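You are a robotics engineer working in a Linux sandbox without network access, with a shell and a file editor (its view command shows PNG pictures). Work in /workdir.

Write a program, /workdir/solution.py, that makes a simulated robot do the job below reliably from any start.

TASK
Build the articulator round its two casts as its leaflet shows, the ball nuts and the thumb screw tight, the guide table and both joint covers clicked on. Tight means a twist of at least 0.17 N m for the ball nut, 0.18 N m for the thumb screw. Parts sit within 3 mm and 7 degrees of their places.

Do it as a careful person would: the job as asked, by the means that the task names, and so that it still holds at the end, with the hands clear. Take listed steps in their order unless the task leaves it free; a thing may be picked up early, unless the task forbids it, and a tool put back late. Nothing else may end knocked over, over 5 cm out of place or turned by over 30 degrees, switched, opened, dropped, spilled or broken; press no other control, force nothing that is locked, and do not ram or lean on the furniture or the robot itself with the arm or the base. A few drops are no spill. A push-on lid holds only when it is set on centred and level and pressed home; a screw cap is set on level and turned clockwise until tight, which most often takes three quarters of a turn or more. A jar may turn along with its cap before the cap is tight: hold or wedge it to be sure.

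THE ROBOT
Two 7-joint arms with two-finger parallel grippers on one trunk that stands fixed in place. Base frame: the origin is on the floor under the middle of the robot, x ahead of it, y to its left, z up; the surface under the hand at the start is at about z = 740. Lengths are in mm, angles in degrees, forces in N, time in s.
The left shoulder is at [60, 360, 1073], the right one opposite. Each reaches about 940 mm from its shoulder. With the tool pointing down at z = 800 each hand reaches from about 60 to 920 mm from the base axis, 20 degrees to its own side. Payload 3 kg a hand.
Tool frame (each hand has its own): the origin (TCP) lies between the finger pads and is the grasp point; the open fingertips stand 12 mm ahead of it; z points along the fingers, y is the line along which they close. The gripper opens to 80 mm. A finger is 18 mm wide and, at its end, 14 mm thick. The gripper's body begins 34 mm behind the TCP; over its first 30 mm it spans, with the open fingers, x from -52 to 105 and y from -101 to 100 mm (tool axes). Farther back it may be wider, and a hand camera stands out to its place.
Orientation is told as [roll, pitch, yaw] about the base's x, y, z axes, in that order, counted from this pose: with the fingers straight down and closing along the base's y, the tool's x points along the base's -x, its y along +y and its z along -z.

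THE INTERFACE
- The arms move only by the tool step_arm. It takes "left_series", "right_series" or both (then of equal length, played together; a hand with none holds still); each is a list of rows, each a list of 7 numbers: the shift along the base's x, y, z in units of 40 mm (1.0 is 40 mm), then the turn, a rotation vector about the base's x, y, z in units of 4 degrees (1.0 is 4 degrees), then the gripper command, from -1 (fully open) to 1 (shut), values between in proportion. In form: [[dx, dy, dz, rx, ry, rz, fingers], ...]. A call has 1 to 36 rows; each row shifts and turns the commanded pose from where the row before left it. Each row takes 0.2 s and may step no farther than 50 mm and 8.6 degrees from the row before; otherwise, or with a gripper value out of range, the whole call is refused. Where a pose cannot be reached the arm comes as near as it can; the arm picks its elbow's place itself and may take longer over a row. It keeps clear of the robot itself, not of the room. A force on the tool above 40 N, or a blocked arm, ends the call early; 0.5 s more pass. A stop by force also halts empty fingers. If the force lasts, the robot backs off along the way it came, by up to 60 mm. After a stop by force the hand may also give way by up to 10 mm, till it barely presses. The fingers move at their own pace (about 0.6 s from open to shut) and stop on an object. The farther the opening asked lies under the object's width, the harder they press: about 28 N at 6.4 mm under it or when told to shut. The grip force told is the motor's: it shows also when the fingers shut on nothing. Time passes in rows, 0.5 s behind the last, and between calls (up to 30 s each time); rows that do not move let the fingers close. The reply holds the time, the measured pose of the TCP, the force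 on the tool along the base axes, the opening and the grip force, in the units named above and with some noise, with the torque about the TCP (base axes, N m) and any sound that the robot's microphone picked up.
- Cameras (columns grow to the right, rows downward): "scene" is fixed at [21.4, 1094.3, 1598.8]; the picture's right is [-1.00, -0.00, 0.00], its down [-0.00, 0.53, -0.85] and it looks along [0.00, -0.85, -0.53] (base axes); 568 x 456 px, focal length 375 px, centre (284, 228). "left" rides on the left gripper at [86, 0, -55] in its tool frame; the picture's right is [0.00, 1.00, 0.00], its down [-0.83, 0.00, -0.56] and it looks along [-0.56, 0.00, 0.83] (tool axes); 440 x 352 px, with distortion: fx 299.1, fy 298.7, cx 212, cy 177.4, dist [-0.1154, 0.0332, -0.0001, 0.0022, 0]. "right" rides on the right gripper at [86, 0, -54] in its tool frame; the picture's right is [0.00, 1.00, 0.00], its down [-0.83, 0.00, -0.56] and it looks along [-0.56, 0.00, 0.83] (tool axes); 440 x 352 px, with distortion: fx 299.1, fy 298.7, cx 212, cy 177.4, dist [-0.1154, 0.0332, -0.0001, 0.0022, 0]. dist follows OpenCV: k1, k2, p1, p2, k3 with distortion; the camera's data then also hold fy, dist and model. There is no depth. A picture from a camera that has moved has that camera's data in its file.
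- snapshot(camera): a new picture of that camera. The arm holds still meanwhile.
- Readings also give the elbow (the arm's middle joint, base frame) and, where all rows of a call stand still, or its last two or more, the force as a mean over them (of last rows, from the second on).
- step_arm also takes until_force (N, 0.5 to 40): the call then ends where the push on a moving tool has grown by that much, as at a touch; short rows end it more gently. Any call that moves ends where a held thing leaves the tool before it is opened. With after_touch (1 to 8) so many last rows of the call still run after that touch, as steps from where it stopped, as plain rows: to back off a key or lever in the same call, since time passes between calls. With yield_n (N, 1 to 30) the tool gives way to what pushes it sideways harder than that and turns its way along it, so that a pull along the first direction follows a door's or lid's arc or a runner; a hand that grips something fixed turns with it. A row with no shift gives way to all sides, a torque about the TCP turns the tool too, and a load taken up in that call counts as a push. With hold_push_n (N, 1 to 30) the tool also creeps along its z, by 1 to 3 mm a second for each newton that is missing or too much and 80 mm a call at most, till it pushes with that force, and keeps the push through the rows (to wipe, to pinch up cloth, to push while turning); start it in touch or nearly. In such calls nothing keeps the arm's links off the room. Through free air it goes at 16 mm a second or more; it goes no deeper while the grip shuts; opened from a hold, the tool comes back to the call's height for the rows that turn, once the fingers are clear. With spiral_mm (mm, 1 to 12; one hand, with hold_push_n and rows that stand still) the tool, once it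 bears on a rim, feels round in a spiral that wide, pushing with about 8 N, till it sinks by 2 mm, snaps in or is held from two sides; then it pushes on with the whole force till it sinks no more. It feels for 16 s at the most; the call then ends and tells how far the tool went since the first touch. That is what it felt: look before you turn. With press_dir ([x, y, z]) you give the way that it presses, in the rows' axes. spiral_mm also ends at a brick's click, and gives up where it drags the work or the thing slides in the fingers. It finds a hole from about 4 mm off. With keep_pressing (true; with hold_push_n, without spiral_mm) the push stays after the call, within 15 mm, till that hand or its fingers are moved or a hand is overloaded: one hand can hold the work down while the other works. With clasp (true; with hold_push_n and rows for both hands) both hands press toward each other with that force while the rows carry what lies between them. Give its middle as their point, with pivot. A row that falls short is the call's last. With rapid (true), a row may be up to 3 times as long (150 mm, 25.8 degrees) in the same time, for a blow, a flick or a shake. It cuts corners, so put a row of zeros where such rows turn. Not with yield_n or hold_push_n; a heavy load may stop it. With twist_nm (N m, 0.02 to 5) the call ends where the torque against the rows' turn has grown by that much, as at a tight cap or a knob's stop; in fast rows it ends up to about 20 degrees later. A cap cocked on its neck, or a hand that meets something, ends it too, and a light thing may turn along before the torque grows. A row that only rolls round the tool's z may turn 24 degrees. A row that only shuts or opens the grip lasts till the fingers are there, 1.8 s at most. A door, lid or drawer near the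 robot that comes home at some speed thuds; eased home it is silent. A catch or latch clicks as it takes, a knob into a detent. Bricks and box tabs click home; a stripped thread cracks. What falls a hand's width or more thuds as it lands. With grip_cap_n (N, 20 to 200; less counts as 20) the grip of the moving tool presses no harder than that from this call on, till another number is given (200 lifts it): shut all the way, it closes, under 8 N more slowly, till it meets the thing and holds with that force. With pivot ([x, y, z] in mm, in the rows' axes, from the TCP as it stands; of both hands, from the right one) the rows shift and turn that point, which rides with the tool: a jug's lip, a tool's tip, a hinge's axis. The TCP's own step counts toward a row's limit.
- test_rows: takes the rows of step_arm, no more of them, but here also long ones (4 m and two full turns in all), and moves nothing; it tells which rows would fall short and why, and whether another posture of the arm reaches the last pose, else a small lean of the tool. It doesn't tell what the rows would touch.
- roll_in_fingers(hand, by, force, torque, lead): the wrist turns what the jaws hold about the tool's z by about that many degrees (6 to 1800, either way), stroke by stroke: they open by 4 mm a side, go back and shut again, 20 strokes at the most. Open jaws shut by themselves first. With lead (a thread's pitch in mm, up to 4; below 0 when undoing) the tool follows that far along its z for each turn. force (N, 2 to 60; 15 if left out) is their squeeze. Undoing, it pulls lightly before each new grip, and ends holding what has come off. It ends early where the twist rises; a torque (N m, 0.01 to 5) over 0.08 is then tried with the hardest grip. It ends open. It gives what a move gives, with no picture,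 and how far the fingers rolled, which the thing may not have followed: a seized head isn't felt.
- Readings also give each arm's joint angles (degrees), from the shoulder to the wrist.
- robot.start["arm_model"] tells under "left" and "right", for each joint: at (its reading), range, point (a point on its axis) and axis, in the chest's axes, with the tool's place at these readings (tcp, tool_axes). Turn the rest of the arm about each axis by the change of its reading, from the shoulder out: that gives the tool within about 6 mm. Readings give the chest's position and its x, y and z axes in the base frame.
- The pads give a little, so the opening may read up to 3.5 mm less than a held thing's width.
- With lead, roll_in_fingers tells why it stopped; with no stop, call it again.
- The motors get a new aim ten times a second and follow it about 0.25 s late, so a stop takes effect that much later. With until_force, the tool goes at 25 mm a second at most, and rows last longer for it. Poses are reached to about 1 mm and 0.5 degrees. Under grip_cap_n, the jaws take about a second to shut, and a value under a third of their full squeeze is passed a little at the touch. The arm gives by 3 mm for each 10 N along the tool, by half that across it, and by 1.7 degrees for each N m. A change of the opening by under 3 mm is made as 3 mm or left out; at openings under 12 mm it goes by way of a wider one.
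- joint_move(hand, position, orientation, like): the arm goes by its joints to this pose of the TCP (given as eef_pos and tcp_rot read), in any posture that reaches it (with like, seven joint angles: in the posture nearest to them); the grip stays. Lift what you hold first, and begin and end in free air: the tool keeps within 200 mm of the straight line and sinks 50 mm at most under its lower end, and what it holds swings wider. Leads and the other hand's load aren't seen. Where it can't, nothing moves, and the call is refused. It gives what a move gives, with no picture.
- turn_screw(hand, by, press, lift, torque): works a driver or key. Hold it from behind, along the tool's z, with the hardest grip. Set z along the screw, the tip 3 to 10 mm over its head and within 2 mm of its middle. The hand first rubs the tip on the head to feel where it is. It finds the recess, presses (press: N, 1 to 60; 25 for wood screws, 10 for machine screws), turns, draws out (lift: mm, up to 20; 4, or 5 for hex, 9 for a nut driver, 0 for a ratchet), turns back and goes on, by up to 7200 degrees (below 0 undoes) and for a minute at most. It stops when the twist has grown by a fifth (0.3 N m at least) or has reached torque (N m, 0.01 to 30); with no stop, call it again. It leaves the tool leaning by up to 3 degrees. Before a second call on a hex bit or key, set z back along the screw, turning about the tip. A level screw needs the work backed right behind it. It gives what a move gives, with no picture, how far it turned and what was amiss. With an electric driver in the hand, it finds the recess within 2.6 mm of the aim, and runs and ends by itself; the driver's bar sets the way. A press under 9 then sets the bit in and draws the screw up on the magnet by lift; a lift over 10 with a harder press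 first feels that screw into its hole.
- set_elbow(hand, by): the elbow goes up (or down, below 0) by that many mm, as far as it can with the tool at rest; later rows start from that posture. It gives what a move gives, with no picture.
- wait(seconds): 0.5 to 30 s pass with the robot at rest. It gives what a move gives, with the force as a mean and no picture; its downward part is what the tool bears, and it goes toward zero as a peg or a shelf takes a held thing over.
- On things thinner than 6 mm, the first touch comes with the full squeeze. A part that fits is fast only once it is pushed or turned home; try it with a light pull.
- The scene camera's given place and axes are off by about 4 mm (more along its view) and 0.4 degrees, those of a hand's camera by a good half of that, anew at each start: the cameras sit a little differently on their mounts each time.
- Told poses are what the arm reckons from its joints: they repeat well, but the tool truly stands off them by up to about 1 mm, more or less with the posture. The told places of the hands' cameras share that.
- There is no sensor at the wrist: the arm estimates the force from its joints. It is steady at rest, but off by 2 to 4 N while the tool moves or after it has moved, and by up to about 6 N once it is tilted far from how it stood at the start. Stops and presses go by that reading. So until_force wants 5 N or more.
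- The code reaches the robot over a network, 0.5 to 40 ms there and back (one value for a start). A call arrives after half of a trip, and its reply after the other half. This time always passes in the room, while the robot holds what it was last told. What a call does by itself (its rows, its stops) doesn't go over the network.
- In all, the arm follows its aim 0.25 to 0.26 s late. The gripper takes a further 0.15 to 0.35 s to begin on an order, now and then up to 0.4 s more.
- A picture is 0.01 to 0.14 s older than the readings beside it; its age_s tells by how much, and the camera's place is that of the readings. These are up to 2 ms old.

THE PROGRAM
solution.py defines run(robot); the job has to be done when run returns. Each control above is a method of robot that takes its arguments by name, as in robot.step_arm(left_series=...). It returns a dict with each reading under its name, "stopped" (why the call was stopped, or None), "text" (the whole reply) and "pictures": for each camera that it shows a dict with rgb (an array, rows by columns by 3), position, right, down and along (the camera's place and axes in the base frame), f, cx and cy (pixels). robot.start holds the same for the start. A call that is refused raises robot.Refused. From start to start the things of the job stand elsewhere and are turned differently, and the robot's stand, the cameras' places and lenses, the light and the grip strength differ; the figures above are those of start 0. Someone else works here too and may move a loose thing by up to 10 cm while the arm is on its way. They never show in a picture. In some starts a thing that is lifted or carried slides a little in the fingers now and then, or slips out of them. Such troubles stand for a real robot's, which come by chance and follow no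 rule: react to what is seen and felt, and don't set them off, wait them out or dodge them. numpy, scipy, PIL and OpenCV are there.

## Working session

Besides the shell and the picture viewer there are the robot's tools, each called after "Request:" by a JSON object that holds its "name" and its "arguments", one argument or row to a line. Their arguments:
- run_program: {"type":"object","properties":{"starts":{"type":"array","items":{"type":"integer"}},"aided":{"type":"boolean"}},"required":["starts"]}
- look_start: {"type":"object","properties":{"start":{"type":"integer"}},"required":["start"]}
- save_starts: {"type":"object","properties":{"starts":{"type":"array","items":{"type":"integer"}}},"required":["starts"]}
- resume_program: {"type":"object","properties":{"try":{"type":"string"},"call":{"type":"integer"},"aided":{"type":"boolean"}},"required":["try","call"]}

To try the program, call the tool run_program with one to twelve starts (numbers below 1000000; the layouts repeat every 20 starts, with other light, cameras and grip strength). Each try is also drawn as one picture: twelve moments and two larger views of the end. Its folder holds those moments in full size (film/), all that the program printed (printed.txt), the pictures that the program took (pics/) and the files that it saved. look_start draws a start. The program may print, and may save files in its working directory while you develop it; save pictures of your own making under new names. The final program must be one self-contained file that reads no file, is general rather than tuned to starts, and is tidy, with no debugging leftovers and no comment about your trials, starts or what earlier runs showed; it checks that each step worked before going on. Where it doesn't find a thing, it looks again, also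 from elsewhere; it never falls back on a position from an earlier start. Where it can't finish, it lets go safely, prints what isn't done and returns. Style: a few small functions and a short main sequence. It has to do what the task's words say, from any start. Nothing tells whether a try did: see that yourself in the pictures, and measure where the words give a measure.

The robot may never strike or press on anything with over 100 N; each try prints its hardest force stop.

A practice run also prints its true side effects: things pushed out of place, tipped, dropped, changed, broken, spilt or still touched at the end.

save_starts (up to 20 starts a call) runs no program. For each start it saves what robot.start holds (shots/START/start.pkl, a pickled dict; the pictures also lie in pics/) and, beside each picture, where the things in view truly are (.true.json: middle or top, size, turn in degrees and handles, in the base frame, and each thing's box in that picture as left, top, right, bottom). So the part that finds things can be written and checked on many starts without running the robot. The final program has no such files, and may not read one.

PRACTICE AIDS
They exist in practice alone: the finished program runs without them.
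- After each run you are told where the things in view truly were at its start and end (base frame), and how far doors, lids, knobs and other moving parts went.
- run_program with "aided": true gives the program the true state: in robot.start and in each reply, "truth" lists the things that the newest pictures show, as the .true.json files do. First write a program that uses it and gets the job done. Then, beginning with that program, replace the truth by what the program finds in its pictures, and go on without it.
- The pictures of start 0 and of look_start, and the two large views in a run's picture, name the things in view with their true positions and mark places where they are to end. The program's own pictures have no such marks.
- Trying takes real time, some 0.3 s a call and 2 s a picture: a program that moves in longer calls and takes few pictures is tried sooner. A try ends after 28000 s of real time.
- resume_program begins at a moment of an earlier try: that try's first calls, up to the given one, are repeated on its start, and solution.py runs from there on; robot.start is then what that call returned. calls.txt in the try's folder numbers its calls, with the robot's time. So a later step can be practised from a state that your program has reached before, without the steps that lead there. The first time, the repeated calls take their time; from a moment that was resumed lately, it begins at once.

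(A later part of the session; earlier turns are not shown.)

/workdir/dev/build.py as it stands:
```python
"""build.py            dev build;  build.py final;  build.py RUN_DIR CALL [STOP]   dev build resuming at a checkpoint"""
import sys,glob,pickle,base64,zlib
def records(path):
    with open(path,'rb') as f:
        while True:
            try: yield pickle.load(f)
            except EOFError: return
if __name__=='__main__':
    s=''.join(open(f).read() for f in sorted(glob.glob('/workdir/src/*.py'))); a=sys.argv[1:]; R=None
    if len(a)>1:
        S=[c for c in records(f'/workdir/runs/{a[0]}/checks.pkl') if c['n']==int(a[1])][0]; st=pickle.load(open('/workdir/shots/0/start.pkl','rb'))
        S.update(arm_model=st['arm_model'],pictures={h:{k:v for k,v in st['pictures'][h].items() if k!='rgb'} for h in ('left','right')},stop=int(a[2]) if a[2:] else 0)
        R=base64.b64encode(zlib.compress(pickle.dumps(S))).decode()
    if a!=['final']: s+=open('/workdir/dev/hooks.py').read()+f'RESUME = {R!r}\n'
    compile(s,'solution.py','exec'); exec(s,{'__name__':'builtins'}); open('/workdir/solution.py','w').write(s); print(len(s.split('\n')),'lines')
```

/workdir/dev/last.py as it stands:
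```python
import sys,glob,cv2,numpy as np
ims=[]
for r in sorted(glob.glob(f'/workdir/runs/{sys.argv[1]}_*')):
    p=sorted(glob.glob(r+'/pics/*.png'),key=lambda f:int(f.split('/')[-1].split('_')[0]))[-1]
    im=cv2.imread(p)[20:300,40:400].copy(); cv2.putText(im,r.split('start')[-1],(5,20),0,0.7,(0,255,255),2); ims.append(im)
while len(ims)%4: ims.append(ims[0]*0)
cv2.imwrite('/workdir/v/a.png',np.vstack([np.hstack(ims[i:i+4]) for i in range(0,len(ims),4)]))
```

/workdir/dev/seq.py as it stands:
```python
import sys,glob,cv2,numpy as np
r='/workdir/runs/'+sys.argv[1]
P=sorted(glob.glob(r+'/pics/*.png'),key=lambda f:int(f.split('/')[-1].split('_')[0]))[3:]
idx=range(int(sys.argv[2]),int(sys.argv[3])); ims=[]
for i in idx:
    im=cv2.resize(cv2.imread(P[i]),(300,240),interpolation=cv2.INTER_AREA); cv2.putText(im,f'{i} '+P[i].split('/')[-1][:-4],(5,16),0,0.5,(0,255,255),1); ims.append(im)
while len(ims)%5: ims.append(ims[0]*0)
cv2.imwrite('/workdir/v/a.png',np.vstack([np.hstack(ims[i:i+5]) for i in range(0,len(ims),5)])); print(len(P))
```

View /workdir/v/a.png

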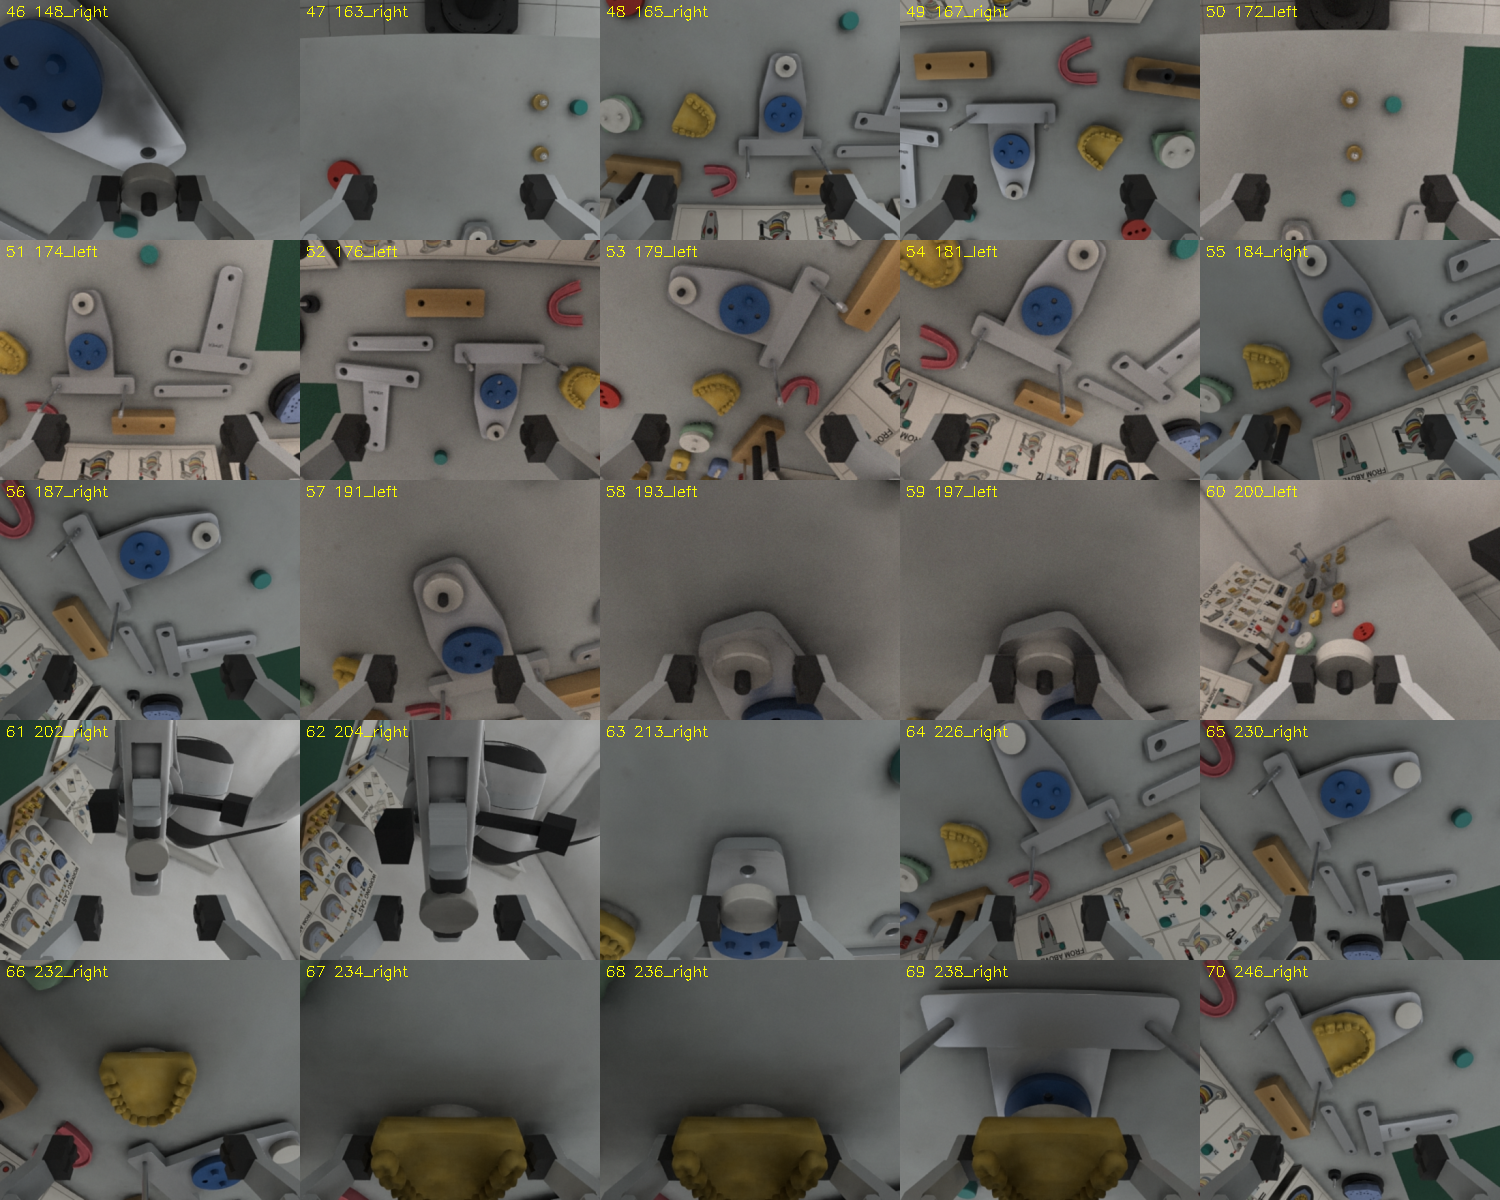

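```bash
cd /workdir; python3 dev/seq.py 037_start207 26 56
```

```text
270
```

View /workdir/v/a.png

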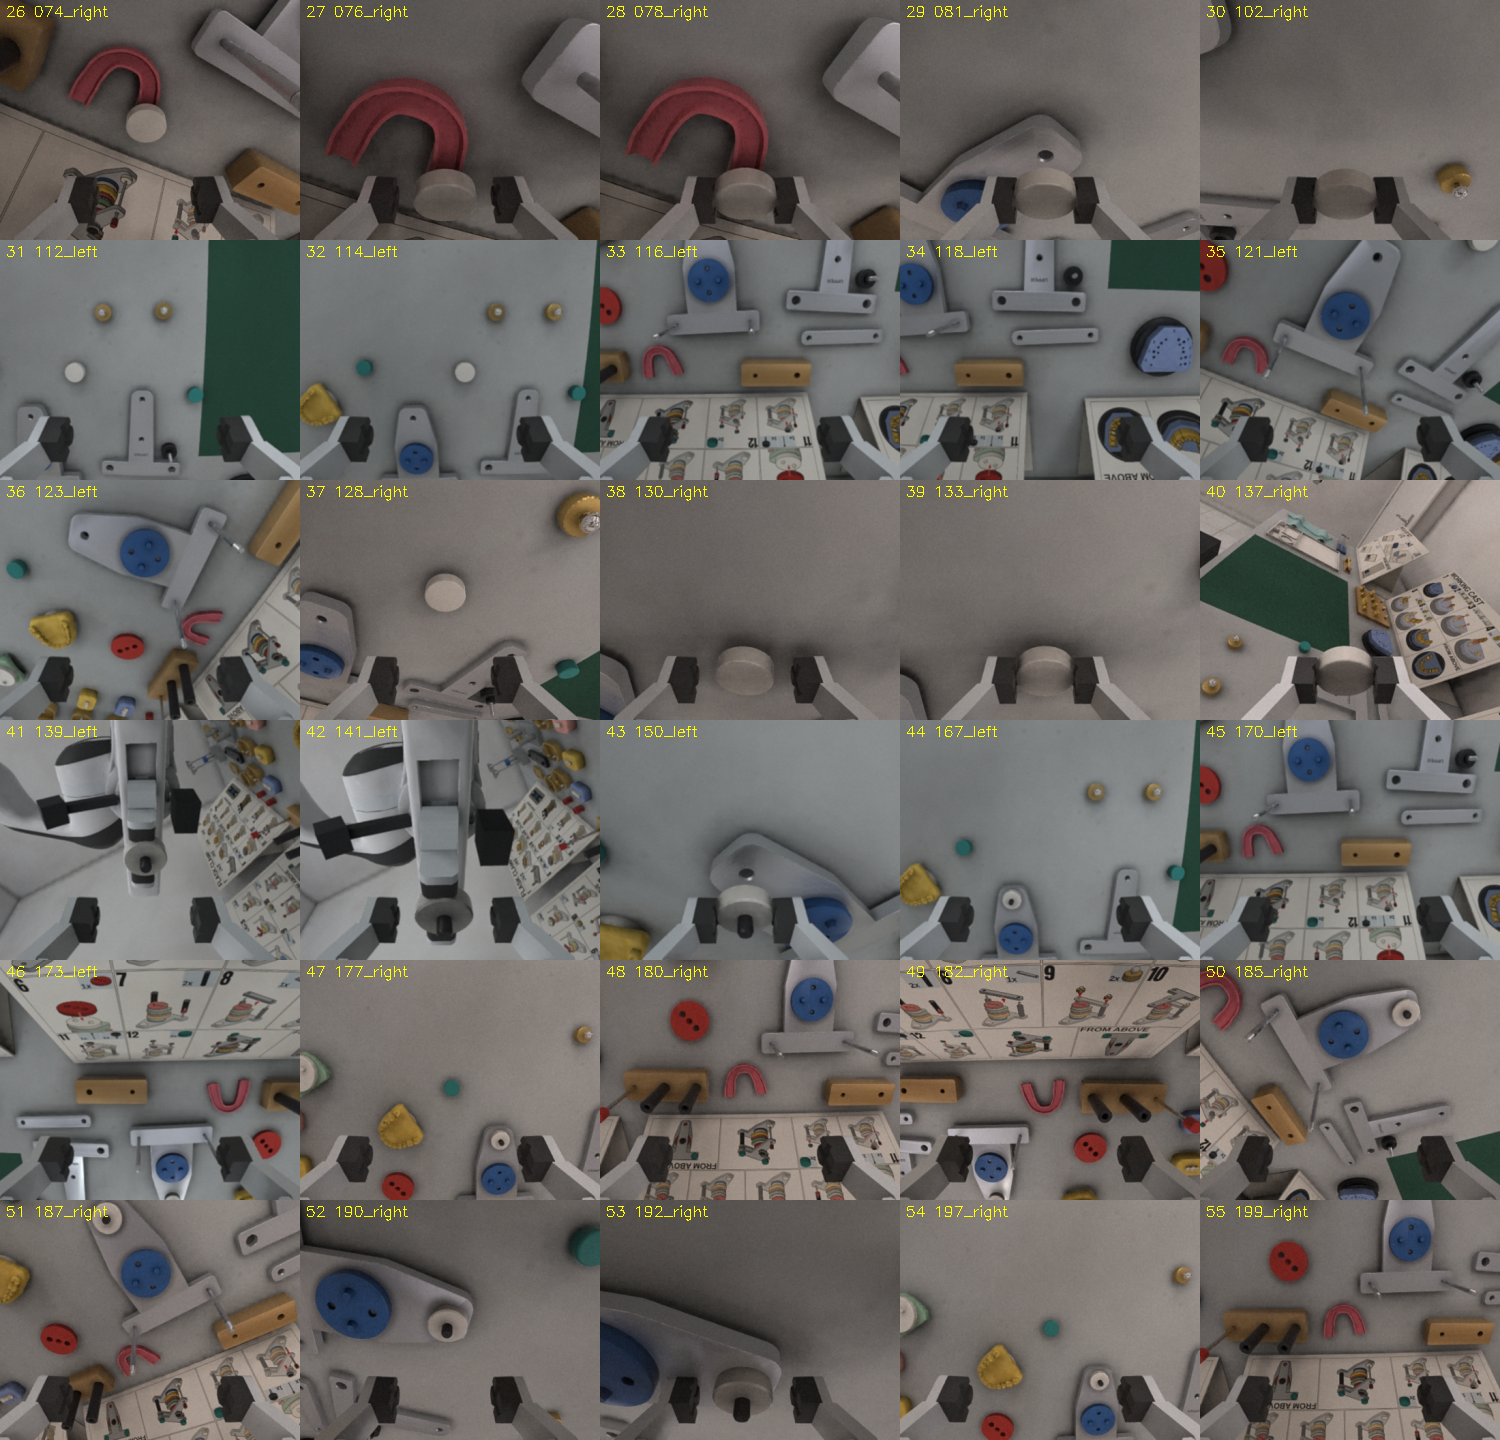

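```bash
cd /workdir && cat dev/rec.py dev/show.py dev/ed.py; cat runs/037_start205/pics/000_left.json; echo; cat runs/037_start205/pics/004_left.json; ls dev
```

```text
"""Loads the looks of a dev run."""
exec(open('/workdir/dev/sv.py').read())
from build import records
from PIL import Image
TRUE = {'lower frame':'lower articulator frame','upper frame':'upper articulator frame','crossbar':'articulator crossbar','blue plate':'lower mounting plate','red plate':'upper mounting plate','lower cast':'mounted lower cast','upper cast':'mounted upper cast','wax bite':'wax bite record','guide table':'incisal guide table','pillar':'articulator pillar'}
def looks(run):
    L=list(records(f'/workdir/runs/{run}/looks.pkl'))
    F=[f for f in sorted(glob.glob(f'/workdir/runs/{run}/pics/*.png'),key=lambda f:int(f.split('/')[-1].split('_')[0])) if not f.split('/')[-1].startswith('000_')]
    assert len(F)>=len(L),(len(F),len(L))
    for l,f in zip(L,F[-len(L):]): l['file']=f; assert l['side'] in f
    return L
def picture(l):
    a=[a for a in l['state']['arms'] if a['side']==l['side']][0]
    return Picture(dict(l['data'],rgb=np.array(Image.open(l['file']).convert('RGB'))),l['tool'],a['mount'],finger_shape(l['w']))
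def world(l):
    b=Bench([])
    for t,p,k in zip(b.things,l['state']['poses'],l['state']['built']): t.pose,t.built=p,k
    return b
def true_thing(l,kind,pose):
    m=carry(pose,kind.shape.middle)
    return min([t for t in l['truth'] if t['name']==TRUE.get(kind.name,kind.name)],key=lambda t:norm(m-t['centre']),default=None)
def true_of(l,kind,pose):
    t=true_thing(l,kind,pose); m=carry(pose,kind.shape.middle)
    return '' if not t else f"TRUE d{(t['centre']-m).round(1)} yaw {wrap(t['yaw']-yaw_of(pose),kind.period) if kind.period else 0:.1f} tilt {t['tilt']}"
def draw(p,items,scale=2):
    im=cv2.resize(bgr(p),None,fx=scale,fy=scale,interpolation=cv2.INTER_CUBIC)
    for shape,pose,col in items:
        for q in p.project(carry(pose,p.contour(shape,pose)[:,:3]))[0]: cv2.circle(im,tuple(((q+.5)*scale-.5).round().astype(int)),1,col,-1)
    return im
exec(open('/workdir/dev/rec.py').read())
L=looks(sys.argv[1]); ims=[]
for i in map(int,sys.argv[2:]):
    im=bgr(picture(L[i])); cv2.putText(im,f"{i} {L[i]['tag']}",(4,16),0,0.5,(0,255,255),1); ims.append(im)
cv2.imwrite('v/a.png',np.vstack([np.hstack((ims+[0*ims[0]]*2)[k:k+3]) for k in range(0,len(ims),3)]))
def sub(f,a,b):
    p='/workdir/'+f; s=open(p).read(); assert s.count(a)==1,(f,a,s.count(a)); open(p,'w').write(s.replace(a,b))
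def between(f,a,b,new):
    p='/workdir/'+f; s=open(p).read(); i=s.index(a); j=s.index(b,i) if b else len(s); open(p,'w').write(s[:i]+new+s[j:])
def add(f,new): open('/workdir/'+f,'a').write(new)
{"position": [450.1, 180.0, 1071.8], "right": [0.0042, 1.0, -0.0025], "down": [0.8275, -0.0021, 0.5614], "along": [0.5614, -0.0045, -0.8275], "f": 299.1, "cx": 212.0, "cy": 177.4, "fy": 298.7, "dist": [-0.1154, 0.0332, -0.0001, 0.0022, 0], "model": "radial", "age_s": 0.037}
{"position": [368.2, 290.8, 1054.6], "right": [0.002, 1.0, -0.0017], "down": [0.9836, -0.0017, 0.1807], "along": [0.1807, -0.0021, -0.9836], "f": 299.1, "cx": 212.0, "cy": 177.4, "fy": 298.7, "dist": [-0.1154, 0.0332, -0.0001, 0.0022, 0], "model": "radial", "age_s": 0.033}build.py
cal005.pkl
cal006.pkl
calall.pkl
calall.py
data.py
ed.py
exp1.py
exp10.py
exp11.py
exp12.py
exp13.py
exp14.py
exp2.py
exp3.py
exp4.py
exp5.py
exp6.py
exp7.py
exp8.py
exp9.py
expbase.py
fing.py
geo.py
hooks.py
last.py
lg.sh
logv.py
m1.py
m2.py
m3.py
mosaic.py
rec.py
seq.py
shapefit.py
sheet.py
show.py
sv.py
t_all.py
t_asm.py
t_att.py
t_cal2.py
t_chart.py
t_conf.py
t_find.py
t_guess.py
t_hand.py
t_insp.py
t_joint.py
t_leaf.py
t_mem.py
t_nut.py
t_obs.py
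t_pin.py
t_plan.py
t_reg.py
t_steady.py
t_sw.py
t_tip.py
t_tw.py
t_ver.py
t_yaw.py
worlds
xlib.py
```

```bash
cd /workdir; python3 dev/build.py
```

```text
1886 lines
```

Request:
{"name": "run_program", "arguments": {
  "starts": [201,205,207,213,218,219,227,243],
  "aided": true
}}

```text
start 201: the program ran to its end; ended at 1197 s after 759 calls; force stops 0; side effects: none; picture: runs/038_start201/film.png
truly, at the start (base frame, mm): lower articulator frame middle [574.0, 21.0, 791.0], turned 88.0 degrees; articulator pillar middle [671.0, -160.0, 799.0], turned -91.0 degrees; articulator pillar middle [671.0, -210.0, 799.0], turned -91.0 degrees; articulator crossbar middle [681.0, 195.0, 745.0], turned -87.0 degrees; lower mounting plate middle [403.0, 4.0, 747.0], turned 25.0 degrees; mounted lower cast middle [521.0, -115.0, 757.0], turned 27.0 degrees; wax bite record middle [727.0, -78.0, 744.0], turned -77.0 degrees; mounted upper cast middle [503.0, -255.0, 759.0], turned 42.0 degrees; upper mounting plate middle [373.0, -199.0, 745.0], turned -167.0 degrees; upper articulator frame middle [556.0, 197.0, 745.0], turned -92.0 degrees; incisal pin middle [670.0, -259.0, 804.0], turned -91.0 degrees; ball nut middle [743.0, 10.0, 752.0], turned 173.0 degrees; incisal guide table middle [672.0, -93.0, 749.0], turned -89.0 degrees; thumb screw middle [830.0, -253.0, 758.0], turned 0.0 degrees; joint cover middle [627.0, 306.0, 747.0], turned -119.0 degrees; numbered cast base middle [690.0, 390.0, 757.0], turned -90.0 degrees
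truly, at the end (base frame, mm): lower articulator frame middle [572.0, 19.0, 791.0], turned 88.0 degrees; mounted lower cast middle [566.0, 19.0, 783.0], turned 88.0 degrees; wax bite record middle [567.0, 19.0, 801.0], turned 88.0 degrees; mounted upper cast middle [566.0, 18.0, 821.0], turned 88.0 degrees; upper mounting plate middle [564.0, 19.0, 840.0], turned -92.0 degrees; upper articulator frame middle [571.0, 19.0, 849.0], turned 88.0 degrees; incisal pin middle [636.0, 15.0, 827.0], turned -52.0 degrees; incisal guide table middle [636.0, 16.0, 758.0], turned -93.0 degrees; thumb screw middle [564.0, 19.0, 854.0], turned -11.0 degrees; joint cover middle [502.0, -34.0, 862.0], turned -155.0 degrees; joint cover middle [507.0, 76.0, 862.0], turned 37.0 degrees; flask clamp base middle [550.0, -605.0, 771.0], turned -90.0 degrees; lower flask half middle [495.0, -453.0, 755.0], turned -90.0 degrees; lower flask half middle [582.0, -453.0, 755.0], turned -90.0 degrees; pressure plate middle [642.0, -605.0, 750.0], turned -90.0 degrees; bridge mould middle [495.0, -350.0, 753.0], turned -90.0 degrees
Upper cast: it does not come to rest in its place.
Incisal pin: stopped in row 4 (right hand): the held thing left the tool; the commanded pose is now the measured one.
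The articulator is built.

start 205: the program ran to its end; ended at 1408 s after 821 calls; force stops 1, the hardest at 40 N; side effects: none; picture: runs/038_start205/film.png
truly, at the start (base frame, mm): lower articulator frame middle [687.0, -75.0, 791.0], turned -89.0 degrees; articulator pillar middle [815.0, -268.0, 799.0], turned -97.0 degrees; articulator pillar middle [810.0, -318.0, 799.0], turned -97.0 degrees; articulator crossbar middle [770.0, 95.0, 745.0], turned -90.0 degrees; lower mounting plate middle [543.0, -188.0, 747.0], turned -47.0 degrees; mounted lower cast middle [706.0, -209.0, 757.0], turned 149.0 degrees; wax bite record middle [830.0, -175.0, 744.0], turned -168.0 degrees; mounted upper cast middle [695.0, -339.0, 759.0], turned -85.0 degrees; upper mounting plate middle [520.0, -304.0, 745.0], turned 105.0 degrees; upper articulator frame middle [652.0, 127.0, 745.0], turned -96.0 degrees; incisal pin middle [804.0, -366.0, 804.0], turned -97.0 degrees; ball nut middle [393.0, 18.0, 752.0], turned -53.0 degrees; ball nut middle [479.0, 26.0, 752.0], turned 101.0 degrees; incisal guide table middle [831.0, -103.0, 749.0], turned -138.0 degrees; thumb screw middle [833.0, 221.0, 758.0], turned 93.0 degrees; joint cover middle [401.0, 84.0, 747.0], turned 95.0 degrees
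truly, at the end (base frame, mm): lower articulator frame middle [686.0, -73.0, 791.0], turned -92.0 degrees; articulator pillar middle [752.0, -130.0, 790.0], turned -41.0 degrees; articulator crossbar middle [754.0, -75.0, 828.0], turned -92.0 degrees; mounted upper cast middle [694.0, -73.0, 821.0], turned -93.0 degrees; upper mounting plate middle [695.0, -74.0, 840.0], turned 86.0 degrees; upper articulator frame middle [687.0, -73.0, 849.0], turned -92.0 degrees; incisal pin middle [622.0, -71.0, 827.0], turned -67.0 degrees; ball nut middle [752.0, -131.0, 845.0], turned 61.0 degrees; incisal guide table middle [622.0, -71.0, 758.0], turned -158.0 degrees; thumb screw middle [695.0, -74.0, 854.0], turned -177.0 degrees; joint cover middle [756.0, -21.0, 862.0], turned 67.0 degrees; joint cover middle [752.0, -131.0, 862.0], turned -26.0 degrees; lower flask half middle [595.0, -553.0, 755.0], turned -90.0 degrees; flask clamp base middle [650.0, -705.0, 771.0], turned -90.0 degrees; bridge mould middle [595.0, -450.0, 753.0], turned -90.0 degrees; lower flask half middle [682.0, -553.0, 755.0], turned -90.0 degrees
Guide table: stopped in row 2 (right hand): the force on the tool passed its limit at 40 N (the readings are from after the stop); the commanded pose is now the measured one.
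Guide table: it has not clicked.
Guide table: the guide table is not where it lay.
The articulator is built.

start 207: the program ran to its end; ended at 1381 s after 777 calls; force stops 0; side effects: none; picture: runs/038_start207/film.png
truly, at the start (base frame, mm): lower articulator frame middle [581.0, -40.0, 791.0], turned -88.0 degrees; articulator pillar middle [719.0, -206.0, 799.0], turned -91.0 degrees; articulator pillar middle [718.0, -256.0, 799.0], turned -91.0 degrees; articulator crossbar middle [671.0, 166.0, 745.0], turned -88.0 degrees; lower mounting plate middle [361.0, -41.0, 747.0], turned 118.0 degrees; mounted lower cast middle [501.0, -204.0, 757.0], turned 32.0 degrees; wax bite record middle [713.0, -131.0, 744.0], turned -84.0 degrees; mounted upper cast middle [408.0, -351.0, 759.0], turned -58.0 degrees; upper mounting plate middle [619.0, -213.0, 745.0], turned -137.0 degrees; upper articulator frame middle [551.0, 143.0, 745.0], turned -92.0 degrees; incisal pin middle [717.0, -304.0, 804.0], turned -91.0 degrees; ball nut middle [348.0, 178.0, 752.0], turned 3.0 degrees; ball nut middle [349.0, 87.0, 752.0], turned 176.0 degrees; incisal guide table middle [726.0, -103.0, 755.0], turned -41.0 degrees; thumb screw middle [583.0, 191.0, 758.0], turned 96.0 degrees; joint cover middle [479.0, 230.0, 747.0], turned -83.0 degrees
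truly, at the end (base frame, mm): lower articulator frame middle [571.0, -31.0, 791.0], turned -99.0 degrees; articulator pillar middle [647.0, 13.0, 790.0], turned -80.0 degrees; articulator pillar middle [629.0, -95.0, 790.0], turned -57.0 degrees; articulator crossbar middle [638.0, -41.0, 828.0], turned -99.0 degrees; lower mounting plate middle [579.0, -32.0, 764.0], turned 80.0 degrees; mounted lower cast middle [578.0, -32.0, 783.0], turned -101.0 degrees; wax bite record middle [578.0, -33.0, 801.0], turned -100.0 degrees; mounted upper cast middle [578.0, -33.0, 821.0], turned -102.0 degrees; upper mounting plate middle [579.0, -33.0, 840.0], turned -104.0 degrees; upper articulator frame middle [572.0, -31.0, 849.0], turned -99.0 degrees; incisal pin middle [508.0, -21.0, 827.0], turned -58.0 degrees; ball nut middle [647.0, 13.0, 845.0], turned -49.0 degrees; ball nut middle [630.0, -96.0, 845.0], turned 124.0 degrees; incisal guide table middle [508.0, -21.0, 758.0], turned -119.0 degrees; thumb screw middle [579.0, -33.0, 854.0], turned -44.0 degrees; joint cover middle [646.0, 13.0, 862.0], turned -94.0 degrees
Guide table: the hand met something on its way.
Guide table: it has not clicked.
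The articulator is built.

start 213: the program ran to its end; ended at 1096 s after 669 calls; force stops 0; side effects: none; picture: runs/038_start213/film.png
truly, at the start (base frame, mm): lower articulator frame middle [672.0, 4.0, 791.0], turned -85.0 degrees; articulator pillar middle [822.0, -150.0, 799.0], turned -90.0 degrees; articulator pillar middle [822.0, -200.0, 799.0], turned -90.0 degrees; articulator crossbar middle [776.0, 194.0, 745.0], turned -89.0 degrees; lower mounting plate middle [595.0, -172.0, 747.0], turned -87.0 degrees; mounted lower cast middle [681.0, -140.0, 757.0], turned -95.0 degrees; wax bite record middle [822.0, -58.0, 744.0], turned -93.0 degrees; mounted upper cast middle [682.0, -229.0, 759.0], turned -94.0 degrees; upper mounting plate middle [484.0, -173.0, 745.0], turned 84.0 degrees; upper articulator frame middle [603.0, 232.0, 745.0], turned -52.0 degrees; incisal pin middle [822.0, -249.0, 804.0], turned -90.0 degrees; ball nut middle [523.0, 24.0, 752.0], turned -116.0 degrees; ball nut middle [584.0, -241.0, 752.0], turned -102.0 degrees; incisal guide table middle [771.0, 195.0, 759.0], turned -57.0 degrees; thumb screw middle [782.0, -192.0, 758.0], turned -35.0 degrees; joint cover middle [823.0, 250.0, 747.0], turned -119.0 degrees
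truly, at the end (base frame, mm): lower articulator frame middle [671.0, 6.0, 791.0], turned -87.0 degrees; articulator pillar middle [736.0, 64.0, 790.0], turned -55.0 degrees; articulator pillar middle [741.0, -46.0, 790.0], turned -41.0 degrees; articulator crossbar middle [738.0, 9.0, 828.0], turned -88.0 degrees; lower mounting plate middle [679.0, 6.0, 764.0], turned -87.0 degrees; mounted lower cast middle [679.0, 6.0, 783.0], turned -87.0 degrees; wax bite record middle [678.0, 6.0, 801.0], turned -88.0 degrees; mounted upper cast middle [679.0, 6.0, 821.0], turned -89.0 degrees; upper mounting plate middle [679.0, 6.0, 840.0], turned 90.0 degrees; upper articulator frame middle [672.0, 6.0, 849.0], turned -87.0 degrees; incisal pin middle [606.0, 2.0, 827.0], turned -66.0 degrees; ball nut middle [736.0, 64.0, 845.0], turned -122.0 degrees; ball nut middle [741.0, -46.0, 845.0], turned -105.0 degrees; incisal guide table middle [607.0, 3.0, 758.0], turned -104.0 degrees; thumb screw middle [679.0, 6.0, 854.0], turned 15.0 degrees; joint cover middle [741.0, -46.0, 862.0], turned -147.0 degrees
The articulator is built.

start 218: the program ran to its end; ended at 1121 s after 714 calls; force stops 0; side effects: none; picture: runs/038_start218/film.png
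truly, at the start (base frame, mm): lower articulator frame middle [629.0, -159.0, 791.0], turned 94.0 degrees; articulator pillar middle [766.0, -309.0, 799.0], turned -84.0 degrees; articulator pillar middle [771.0, -359.0, 799.0], turned -84.0 degrees; articulator crossbar middle [710.0, 83.0, 745.0], turned -88.0 degrees; lower mounting plate middle [477.0, -302.0, 747.0], turned -154.0 degrees; mounted lower cast middle [677.0, -303.0, 757.0], turned 160.0 degrees; wax bite record middle [767.0, -195.0, 744.0], turned -100.0 degrees; mounted upper cast middle [651.0, -408.0, 759.0], turned 111.0 degrees; upper mounting plate middle [447.0, -413.0, 745.0], turned -139.0 degrees; upper articulator frame middle [575.0, 23.0, 745.0], turned 94.0 degrees; incisal pin middle [776.0, -407.0, 804.0], turned -84.0 degrees; ball nut middle [801.0, 82.0, 752.0], turned -90.0 degrees; ball nut middle [562.0, -269.0, 752.0], turned 175.0 degrees; incisal guide table middle [440.0, -71.0, 749.0], turned -64.0 degrees; thumb screw middle [576.0, 128.0, 758.0], turned -16.0 degrees; joint cover middle [493.0, -134.0, 747.0], turned -43.0 degrees
truly, at the end (base frame, mm): lower articulator frame middle [631.0, -161.0, 791.0], turned 94.0 degrees; articulator crossbar middle [564.0, -166.0, 828.0], turned -87.0 degrees; mounted lower cast middle [625.0, -163.0, 783.0], turned 94.0 degrees; wax bite record middle [627.0, -163.0, 801.0], turned 94.0 degrees; mounted upper cast middle [626.0, -163.0, 821.0], turned 96.0 degrees; upper mounting plate middle [625.0, -162.0, 840.0], turned -85.0 degrees; upper articulator frame middle [631.0, -161.0, 849.0], turned 94.0 degrees; incisal pin middle [696.0, -157.0, 827.0], turned -65.0 degrees; incisal guide table middle [696.0,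 -157.0, 758.0], turned -98.0 degrees; thumb screw middle [625.0, -162.0, 854.0], turned 107.0 degrees; joint cover middle [561.0, -110.0, 862.0], turned -91.0 degrees; joint cover middle [568.0, -220.0, 862.0], turned -75.0 degrees; lower flask half middle [545.0, -603.0, 755.0], turned -90.0 degrees; bridge mould middle [545.0, -500.0, 753.0], turned -90.0 degrees; flask clamp base middle [600.0, -755.0, 771.0], turned -90.0 degrees; lower flask half middle [632.0, -603.0, 755.0], turned -90.0 degrees
Pillar: stopped in row 4 (right hand): the held thing left the tool; the commanded pose is now the measured one.
Crossbar: the hand met something on its way.
The articulator is built.

start 219: the program ran to its end; ended at 1097 s after 681 calls; force stops 0; side effects: none; picture: runs/038_start219/film.png
truly, at the start (base frame, mm): lower articulator frame middle [677.0, -121.0, 791.0], turned -88.0 degrees; articulator pillar middle [840.0, -344.0, 799.0], turned -88.0 degrees; articulator pillar middle [841.0, -394.0, 799.0], turned -88.0 degrees; articulator crossbar middle [773.0, 39.0, 745.0], turned -86.0 degrees; lower mounting plate middle [675.0, -265.0, 747.0], turned -11.0 degrees; mounted lower cast middle [516.0, -114.0, 757.0], turned -87.0 degrees; wax bite record middle [820.0, -248.0, 744.0], turned 168.0 degrees; mounted upper cast middle [641.0, -408.0, 759.0], turned 108.0 degrees; upper mounting plate middle [746.0, -377.0, 745.0], turned -37.0 degrees; upper articulator frame middle [648.0, 40.0, 745.0], turned -90.0 degrees; incisal pin middle [842.0, -443.0, 804.0], turned -88.0 degrees; ball nut middle [832.0, 110.0, 752.0], turned 77.0 degrees; ball nut middle [570.0, -237.0, 752.0], turned -99.0 degrees; incisal guide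 table middle [648.0, 50.0, 760.0], turned -27.0 degrees; thumb screw middle [870.0, -159.0, 758.0], turned -7.0 degrees; joint cover middle [452.0, 20.0, 747.0], turned -111.0 degrees
truly, at the end (base frame, mm): lower articulator frame middle [679.0, -120.0, 791.0], turned -92.0 degrees; articulator crossbar middle [746.0, -122.0, 828.0], turned -92.0 degrees; mounted lower cast middle [685.0, -120.0, 783.0], turned -93.0 degrees; mounted upper cast middle [686.0, -121.0, 821.0], turned -94.0 degrees; upper mounting plate middle [686.0, -121.0, 840.0], turned 84.0 degrees; upper articulator frame middle [679.0, -120.0, 849.0], turned -92.0 degrees; incisal pin middle [614.0, -118.0, 827.0], turned -54.0 degrees; ball nut middle [744.0, -177.0, 845.0], turned 10.0 degrees; ball nut middle [748.0, -67.0, 845.0], turned -111.0 degrees; incisal guide table middle [614.0, -118.0, 758.0], turned -58.0 degrees; thumb screw middle [686.0, -121.0, 854.0], turned 172.0 degrees; joint cover middle [748.0, -67.0, 862.0], turned -127.0 degrees; joint cover middle [744.0, -177.0, 862.0], turned -49.0 degrees; lower flask half middle [595.0, -603.0, 755.0], turned -90.0 degrees; bridge mould middle [595.0, -500.0, 753.0], turned -90.0 degrees; flask clamp base middle [650.0, -755.0, 771.0], turned -90.0 degrees
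Wax bite: stopped in row 5 (right hand): the held thing left the tool; the commanded pose is now the measured one.
The articulator is built.

start 227: the program ran to its end; ended at 1021 s after 632 calls; force stops 0; side effects: none; picture: runs/038_start227/film.png
truly, at the start (base frame, mm): lower articulator frame middle [581.0, -40.0, 791.0], turned -88.0 degrees; articulator pillar middle [719.0, -206.0, 799.0], turned -91.0 degrees; articulator pillar middle [718.0, -256.0, 799.0], turned -91.0 degrees; articulator crossbar middle [671.0, 166.0, 745.0], turned -88.0 degrees; lower mounting plate middle [361.0, -41.0, 747.0], turned 118.0 degrees; mounted lower cast middle [501.0, -204.0, 757.0], turned 32.0 degrees; wax bite record middle [713.0, -131.0, 744.0], turned -84.0 degrees; upper mounting plate middle [619.0, -213.0, 745.0], turned -137.0 degrees; upper articulator frame middle [551.0, 143.0, 745.0], turned -92.0 degrees; incisal pin middle [717.0, -304.0, 804.0], turned -91.0 degrees; ball nut middle [348.0, 178.0, 752.0], turned 3.0 degrees; ball nut middle [349.0, 87.0, 752.0], turned 176.0 degrees; incisal guide table middle [726.0, -103.0, 755.0], turned -41.0 degrees; thumb screw middle [583.0, 191.0, 758.0], turned 96.0 degrees; joint cover middle [479.0, 230.0, 747.0], turned -83.0 degrees; numbered cast base middle [690.0, 340.0, 757.0], turned -90.0 degrees
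truly, at the end (base frame, mm): lower articulator frame middle [581.0, -42.0, 791.0], turned -89.0 degrees; articulator pillar middle [647.0, 15.0, 790.0], turned -68.0 degrees; articulator pillar middle [649.0, -95.0, 790.0], turned -45.0 degrees; articulator crossbar middle [648.0, -41.0, 828.0], turned -89.0 degrees; lower mounting plate middle [588.0, -42.0, 764.0], turned 91.0 degrees; mounted lower cast middle [588.0, -42.0, 783.0], turned -89.0 degrees; wax bite record middle [587.0, -43.0, 801.0], turned -89.0 degrees; mounted upper cast middle [587.0, -42.0, 821.0], turned -92.0 degrees; upper mounting plate middle [588.0, -43.0, 840.0], turned -93.0 degrees; upper articulator frame middle [581.0, -42.0, 849.0], turned -89.0 degrees; incisal pin middle [516.0, -44.0, 827.0], turned -70.0 degrees; ball nut middle [647.0, 14.0, 845.0], turned -47.0 degrees; ball nut middle [649.0, -96.0, 845.0], turned 132.0 degrees; incisal guide table middle [516.0, -43.0, 758.0], turned -29.0 degrees; thumb screw middle [588.0, -43.0, 854.0], turned -48.0 degrees; joint cover middle [647.0, 14.0, 862.0], turned -90.0 degrees
The articulator is built.

start 243: the program ran to its end; ended at 677 s after 275 calls; force stops 1, the hardest at 40 N; side effects: none; picture: runs/038_start243/film.png
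truly, at the start (base frame, mm): lower articulator frame middle [573.0, -76.0, 791.0], turned -86.0 degrees; articulator pillar middle [731.0, -237.0, 799.0], turned -90.0 degrees; articulator pillar middle [731.0, -287.0, 799.0], turned -90.0 degrees; articulator crossbar middle [659.0, 88.0, 745.0], turned -94.0 degrees; lower mounting plate middle [616.0, -311.0, 747.0], turned 50.0 degrees; mounted lower cast middle [612.0, -205.0, 757.0], turned 103.0 degrees; wax bite record middle [709.0, -159.0, 744.0], turned -84.0 degrees; mounted upper cast middle [346.0, -159.0, 759.0], turned 44.0 degrees; upper mounting plate middle [463.0, -254.0, 745.0], turned 74.0 degrees; upper articulator frame middle [542.0, 158.0, 745.0], turned 176.0 degrees; incisal pin middle [730.0, -336.0, 804.0], turned -90.0 degrees; ball nut middle [751.0, 176.0, 752.0], turned -134.0 degrees; incisal guide table middle [731.0, -184.0, 755.0], turned 140.0 degrees; joint cover middle [724.0, -82.0, 747.0], turned -116.0 degrees; bridge mould middle [582.0, -400.0, 753.0], turned -90.0 degrees; numbered cast base middle [690.0, 340.0, 757.0], turned -90.0 degrees
truly, at the end (base frame, mm): lower articulator frame middle [574.0, -77.0, 791.0], turned -86.0 degrees; articulator pillar middle [731.0, -237.0, 799.0], turned -90.0 degrees; articulator pillar middle [731.0, -287.0, 799.0], turned -90.0 degrees; lower mounting plate middle [581.0, -76.0, 764.0], turned 94.0 degrees; mounted lower cast middle [612.0, -205.0, 757.0], turned 103.0 degrees; mounted upper cast middle [346.0, -159.0, 759.0], turned 44.0 degrees; upper mounting plate middle [463.0, -254.0, 745.0], turned 74.0 degrees; upper articulator frame middle [542.0, 158.0, 745.0], turned 176.0 degrees; incisal guide table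 middle [508.0, -80.0, 767.0], turned 38.0 degrees; joint cover middle [441.0, 1.0, 747.0], turned -31.0 degrees; joint cover middle [434.0, -94.0, 747.0], turned 3.0 degrees; screw rack middle [730.0, 60.0, 753.0], turned -90.0 degrees; pillar rack middle [731.0, -287.0, 763.0], turned -90.0 degrees; lower flask half middle [495.0, -503.0, 755.0], turned -90.0 degrees; flask clamp base middle [550.0, -655.0, 771.0], turned -90.0 degrees; bridge mould middle [495.0, -400.0, 753.0], turned -90.0 degrees
Guide table: stopped in row 2 (right hand): the force on the tool passed its limit at 40 N (the readings are from after the stop); the commanded pose is now the measured one.
Guide table: it has not clicked.
Guide table: it has not clicked.
Guide table: the guide table is not where it lay.
Guide table: it has not clicked.
Guide table: it lies otherwise than it seemed.
Stopped: gave up on the guide table.
Not done: guide table, lower cast, wax bite, upper cast, red plate, pillar, pillar, crossbar, ball nut, ball nut, upper frame, incisal pin, thumb screw, joint cover, joint cover.
```

```bash
cd /workdir; cat dev/lg.sh; sed -n '/==== guide/,$p' runs/038_start243/log.txt | cut -c1-210 | head -90
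```

```text
#!/bin/bash
# lg.sh RUN FROM TO [extra-exclude]  : compact log between two call numbers
awk -v a=$2 -v b=$3 '{n=substr($1,2)+0} n>=a && n<=b' /workdir/runs/$1/log.txt | grep -v "unwound\|free_hands\|relocate\| t R\|confirm\|# hardest press[^;]* N$\|${4:-zzzz}" | sed 's/^\[\([0-9]*\) [0-9]*s \(p[0-9]*\)\] */\1 \2 /; s/  */ /g; s/\[ /[/g; s/ \]/]/g; s/; the commanded.*//; s/, approached as far as the arm can//' | cut -c1-170
[73 151s p30] ==== guide table real 332
[73 151s p30]   pick right lean 15 at [-1.6  1.6 22.2] room 4.9 42
[75 165s p31]   recheck1 c0.67 [ 729.8 -184.6  743.8] yaw -3.7 tilt 2.1 TRUE d[1.1 0.3 1.9] yaw 0 tilt 0
[77 169s p32]   recheck2 c0.42 [ 729.6 -184.4  743.8] yaw -3.7 tilt 2.1 TRUE d[1.3 0.1 1.9] yaw 0 tilt 0
[79 171s p33]   picked w 28.6 32.3 off [0.1 0.  0.3] yaw 0.0 tilt 0.0
[81 176s p34]   regard 0.47 was 0.35 d [ 0.2 -0.1 -0.7] [-0. -0. -0.] ADOPTED w 28.6 TRUE d[ 1.1 -0.5  1.7] yaw 0 tilt 2
[81 176s p34]   confirm 0.63
[83 180s p34]   down [0.5 0.9 0.9] F [ 0.8 -2.6  2.7]
[87 184s p34]    # stopped in row 2 (right hand): the force on the tool passed its limit at 40 N (the readings are from after the stop)
[87 184s p34] !! Guide table: stopped in row 2 (right hand): the force on the tool passed its limit at 40 N (the readings are from after the stop); the commanded pose is now the measured one.
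[87 184s p34] free_hands
[90 188s p34] relocate
[103 225s p40]   find guide table 0.57 [507.7 -81.5 779.1] yaw -57.0 tilt 176.8
[107 240s p42]   frame left 0.58 [580.2 -76.9 740. ] yaw -86.5 tilt 0.0 TRUE d[0.2 0.3 0. ] yaw 0 tilt 0
[113 261s p44]   frame right 0.62 [579.7 -76.9 740. ] yaw -86.3 tilt 0.0 TRUE d[0.6 0.4 0. ] yaw 0 tilt 0
[113 261s p44]   pick left lean 180 at [ 0.  -0.   5.5] room 10.1 50
[117 275s p45]   recheck1 c0.61 [507.6 -80.6 779.1] yaw -119.8 tilt 176.8 TRUE d[  1.   -0.7 -10.8] yaw 0 tilt 0
[119 279s p46]   recheck2 c0.25 [508.  -80.6 779.1] yaw -90.7 tilt 176.8 TRUE d[  0.7  -0.7 -10.8] yaw 0 tilt 0
[122 282s p47]   picked w 28.1 32.0 off [ 0.5  0.  -0.6] yaw 0.0 tilt 0.0
[122 282s p47] hand_over
[125 293s p48]   regard 0.58 was 0.57 d [-0.  0.  0.] [ 0. -0.  0.]  w 28.1 TRUE d[  1.7 -10.2  -1.9] yaw 0 tilt 88
[137 323s p51]   regard 0.26 was 0.21 d [ 0.   0.  -0.6] [-0. -0.  0.]  w 28.6 TRUE d[1.9 1.2 9.6] yaw 0 tilt 177
[137 323s p51]   confirm 0.53
[139 327s p51]   down [ 0.5  0.  -0.5] F [-1.1 -1.3  3.6]
[145 333s p51] !! Guide table: it has not clicked.
[145 333s p51] free_hands
[148 337s p51] relocate
[156 361s p54]   unwound [-44.7 -23.3  -1.3 152.6  -1.   50.7 -45. ]
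[162 375s p57]   find guide table 0.40 [508.9 -80.2 748. ] yaw -1.2 tilt 0.0
[166 390s p59]   frame left 0.59 [579.8 -76.9 740. ] yaw -86.5 tilt 0.0 TRUE d[ 0.6  0.3 -0. ] yaw -0 tilt 0
[166 390s p59]   pick left lean 0 at [ 0.   0.  22.5] room 10.1 50
[168 397s p60]   recheck1 c0.43 [509. -80. 748.] yaw -1.2 tilt 0.0 TRUE d[-0.   0.   9.7] yaw 0 tilt 180
[170 401s p61]   recheck2 c0.25 [509. -80. 748.] yaw -1.2 tilt 0.0 TRUE d[-0.  -0.   9.7] yaw 0 tilt 180
[172 403s p62]   picked w 28.6 31.5 off [ 0.1 -0.  -0.2] yaw 0.0 tilt 0.0
[179 409s p62] !! Guide table: it has not clicked.
[179 409s p62] free_hands
[182 413s p62] relocate
[195 449s p68]   find guide table 0.39 [508.6 -79.3 749.8] yaw 8.0 tilt 5.1
[199 462s p70]   frame right 0.57 [580.1 -76.7 740. ] yaw -85.6 tilt 0.0 TRUE d[0.2 0.3 0. ] yaw -0 tilt 0
[205 485s p72]   frame left 0.55 [580.2 -76.7 740. ] yaw -85.7 tilt 0.0 TRUE d[0.1 0.3 0. ] yaw -0 tilt 0
[205 485s p72]   pick left lean 0 at [ 0.   0.  22.5] room 10.4 50
[209 499s p73]   recheck1 c0.39 [508.8 -80.2 749.8] yaw 8.0 tilt 5.1 TRUE d[0.8 0.8 7.9] yaw 0 tilt 180
[211 503s p74]   recheck2 c0.10 [508.8 -80.2 749.8] yaw 8.0 tilt 5.1 TRUE d[0.8 0.8 7.9] yaw 0 tilt 180
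[211 503s p74] !! Guide table: the guide table is not where it lay.
[211 503s p74] free_hands
[214 507s p74] relocate
[222 537s p76]   unwound [-45.3 -23.2  -0.7 152.4  -0.6  50.8 -45.5]
[231 563s p80]   find guide table 0.47 [509.1 -79.5 749.3] yaw -5.9 tilt 5.6
[235 578s p82]   frame right 0.54 [580.1 -76.6 740. ] yaw -85.6 tilt 0.0 TRUE d[0.2 0.2 0. ] yaw -0 tilt 0
[235 578s p82]   pick right lean 0 at [ 0.  -0.  22.5] room 10.1 50
[238 589s p83]   recheck1 c0.38 [511.1 -79.7 749.3] yaw -6.1 tilt 5.6 TRUE d[-1.2 -0.3  8.4] yaw 0 tilt 180
[240 593s p84]   recheck2 c0.19 [511.  -79.9 749.3] yaw -6.1 tilt 5.6 TRUE d[-1.1 -0.3  8.4] yaw 0 tilt 180
[242 594s p85]   picked w 28.3 31.7 off [-0.2  0.  -0.1] yaw 0.0 tilt 0.0
[247 599s p85] !! Guide table: it has not clicked.
[247 599s p85] free_hands
[250 603s p85] relocate
[259 632s p88]   unwound [-45.4 -23.4  -0.6 152.6  -0.2  50.6 -45.7]
[265 646s p91]   find guide table 0.39 [511.6 -76.6 751.7] yaw -36.2 tilt 28.7
[269 661s p93]   frame left 0.62 [580.9 -76.6 740. ] yaw -86.1 tilt 0.0 TRUE d[ 0.4  0.1 -0. ] yaw 0 tilt 0
[269 661s p93]   pick left lean -20 at [ 1.5  2.5 22. ] room 10.1 50
[272 673s p94]   recheck1 c0.27 [512.1 -77.7 751.7] yaw -36.8 tilt 28.7 TRUE d[-0.1 -0.5  7.1] yaw 0 tilt 180
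[272 673s p94] !! Guide table: it lies otherwise than it seemed.
[272 673s p94] free_hands
[275 677s p94] !! Stopped: gave up on the guide table.
[275 677s p94] !! Not done: guide table, lower cast, wax bite, upper cast, red plate, pillar, pillar, crossbar, ball nut, ball nut, upper frame, incisal pin, thumb screw, joint cover, joint cover.
[275 677s p94] end real 693
```

```bash
cd /workdir && grep -h -B1 "clicked F" runs/03[468]_*/log.txt | grep clicked | awk '{print $NF}' | tr -d ']' | sort -n | tr '\n' ' '; echo; grep -h "#.*snap" runs/038_start227/log.txt | head -3; sed -n '/==== guide/,/free_hands/p' runs/038_start205/log.txt | cut -c1-210 | head -14
```

```text
           9.6 10.6 11.3 12.2 13.1 14.1 14.4 14.4 14.6 14.6 14.8 14.9 15.4 15.5 15.7 15.7 15.8 15.8 15.8 16.1 16.1 16.3 16.4 16.7 17.1 17.2 17.4 17.4 17.7 17.8 18.1 18.5 18.6 18.7 19.1 19.2 19.3 19.4 19.4 19.4 19.7 19.8 19.8 19.9 20.1 20.3 20.4 20.4 20.5 20.6 21.2 21.8 22.1 22.1 22.4 22.8 22.9 23.1 23.2 23.3 23.3 23.5 23.6 23.6 23.9 24.6 24.7 24.7 24.9 25.6 
[72 151s p30]    # heard: snap
[603 972s p177]    # heard: snap
[624 1007s p183]    # heard: snap
[60 127s p26] ==== guide table real 280
[60 127s p26]   pick right lean -10 at [-1.4  0.4 22.4] room 10.4 50
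[62 133s p27]   recheck1 c0.78 [ 832.  -103.8  740. ] yaw 6.2 tilt 0.0 TRUE d[-1.   0.8 -0.3] yaw 0 tilt 0
[64 137s p28]   recheck2 c0.57 [ 832.1 -103.7  740. ] yaw 6.2 tilt 0.0 TRUE d[-1.1  0.7 -0.3] yaw 0 tilt 0
[66 139s p29]   picked w 28.5 26.4 off [0.  0.  0.5] yaw 0.0 tilt 0.0
[68 144s p30]   regard 0.49 was 0.48 d [-0.  -0.  -0.1] [-0.  0.  0.]  w 28.5 TRUE d[-1.4 -0.3  0.1] yaw 0 tilt 0
[68 144s p30]   confirm 0.58
[70 149s p30]   down [ 0.4  0.5 -0.1] F [ 0.6 -1.1 -1.7]
[76 154s p30]    # stopped in row 2 (right hand): the force on the tool passed its limit at 40 N (the readings are from after the stop)
[76 154s p30] !! Guide table: stopped in row 2 (right hand): the force on the tool passed its limit at 40 N (the readings are from after the stop); the commanded pose is now the measured one.
[76 154s p30] free_hands
```

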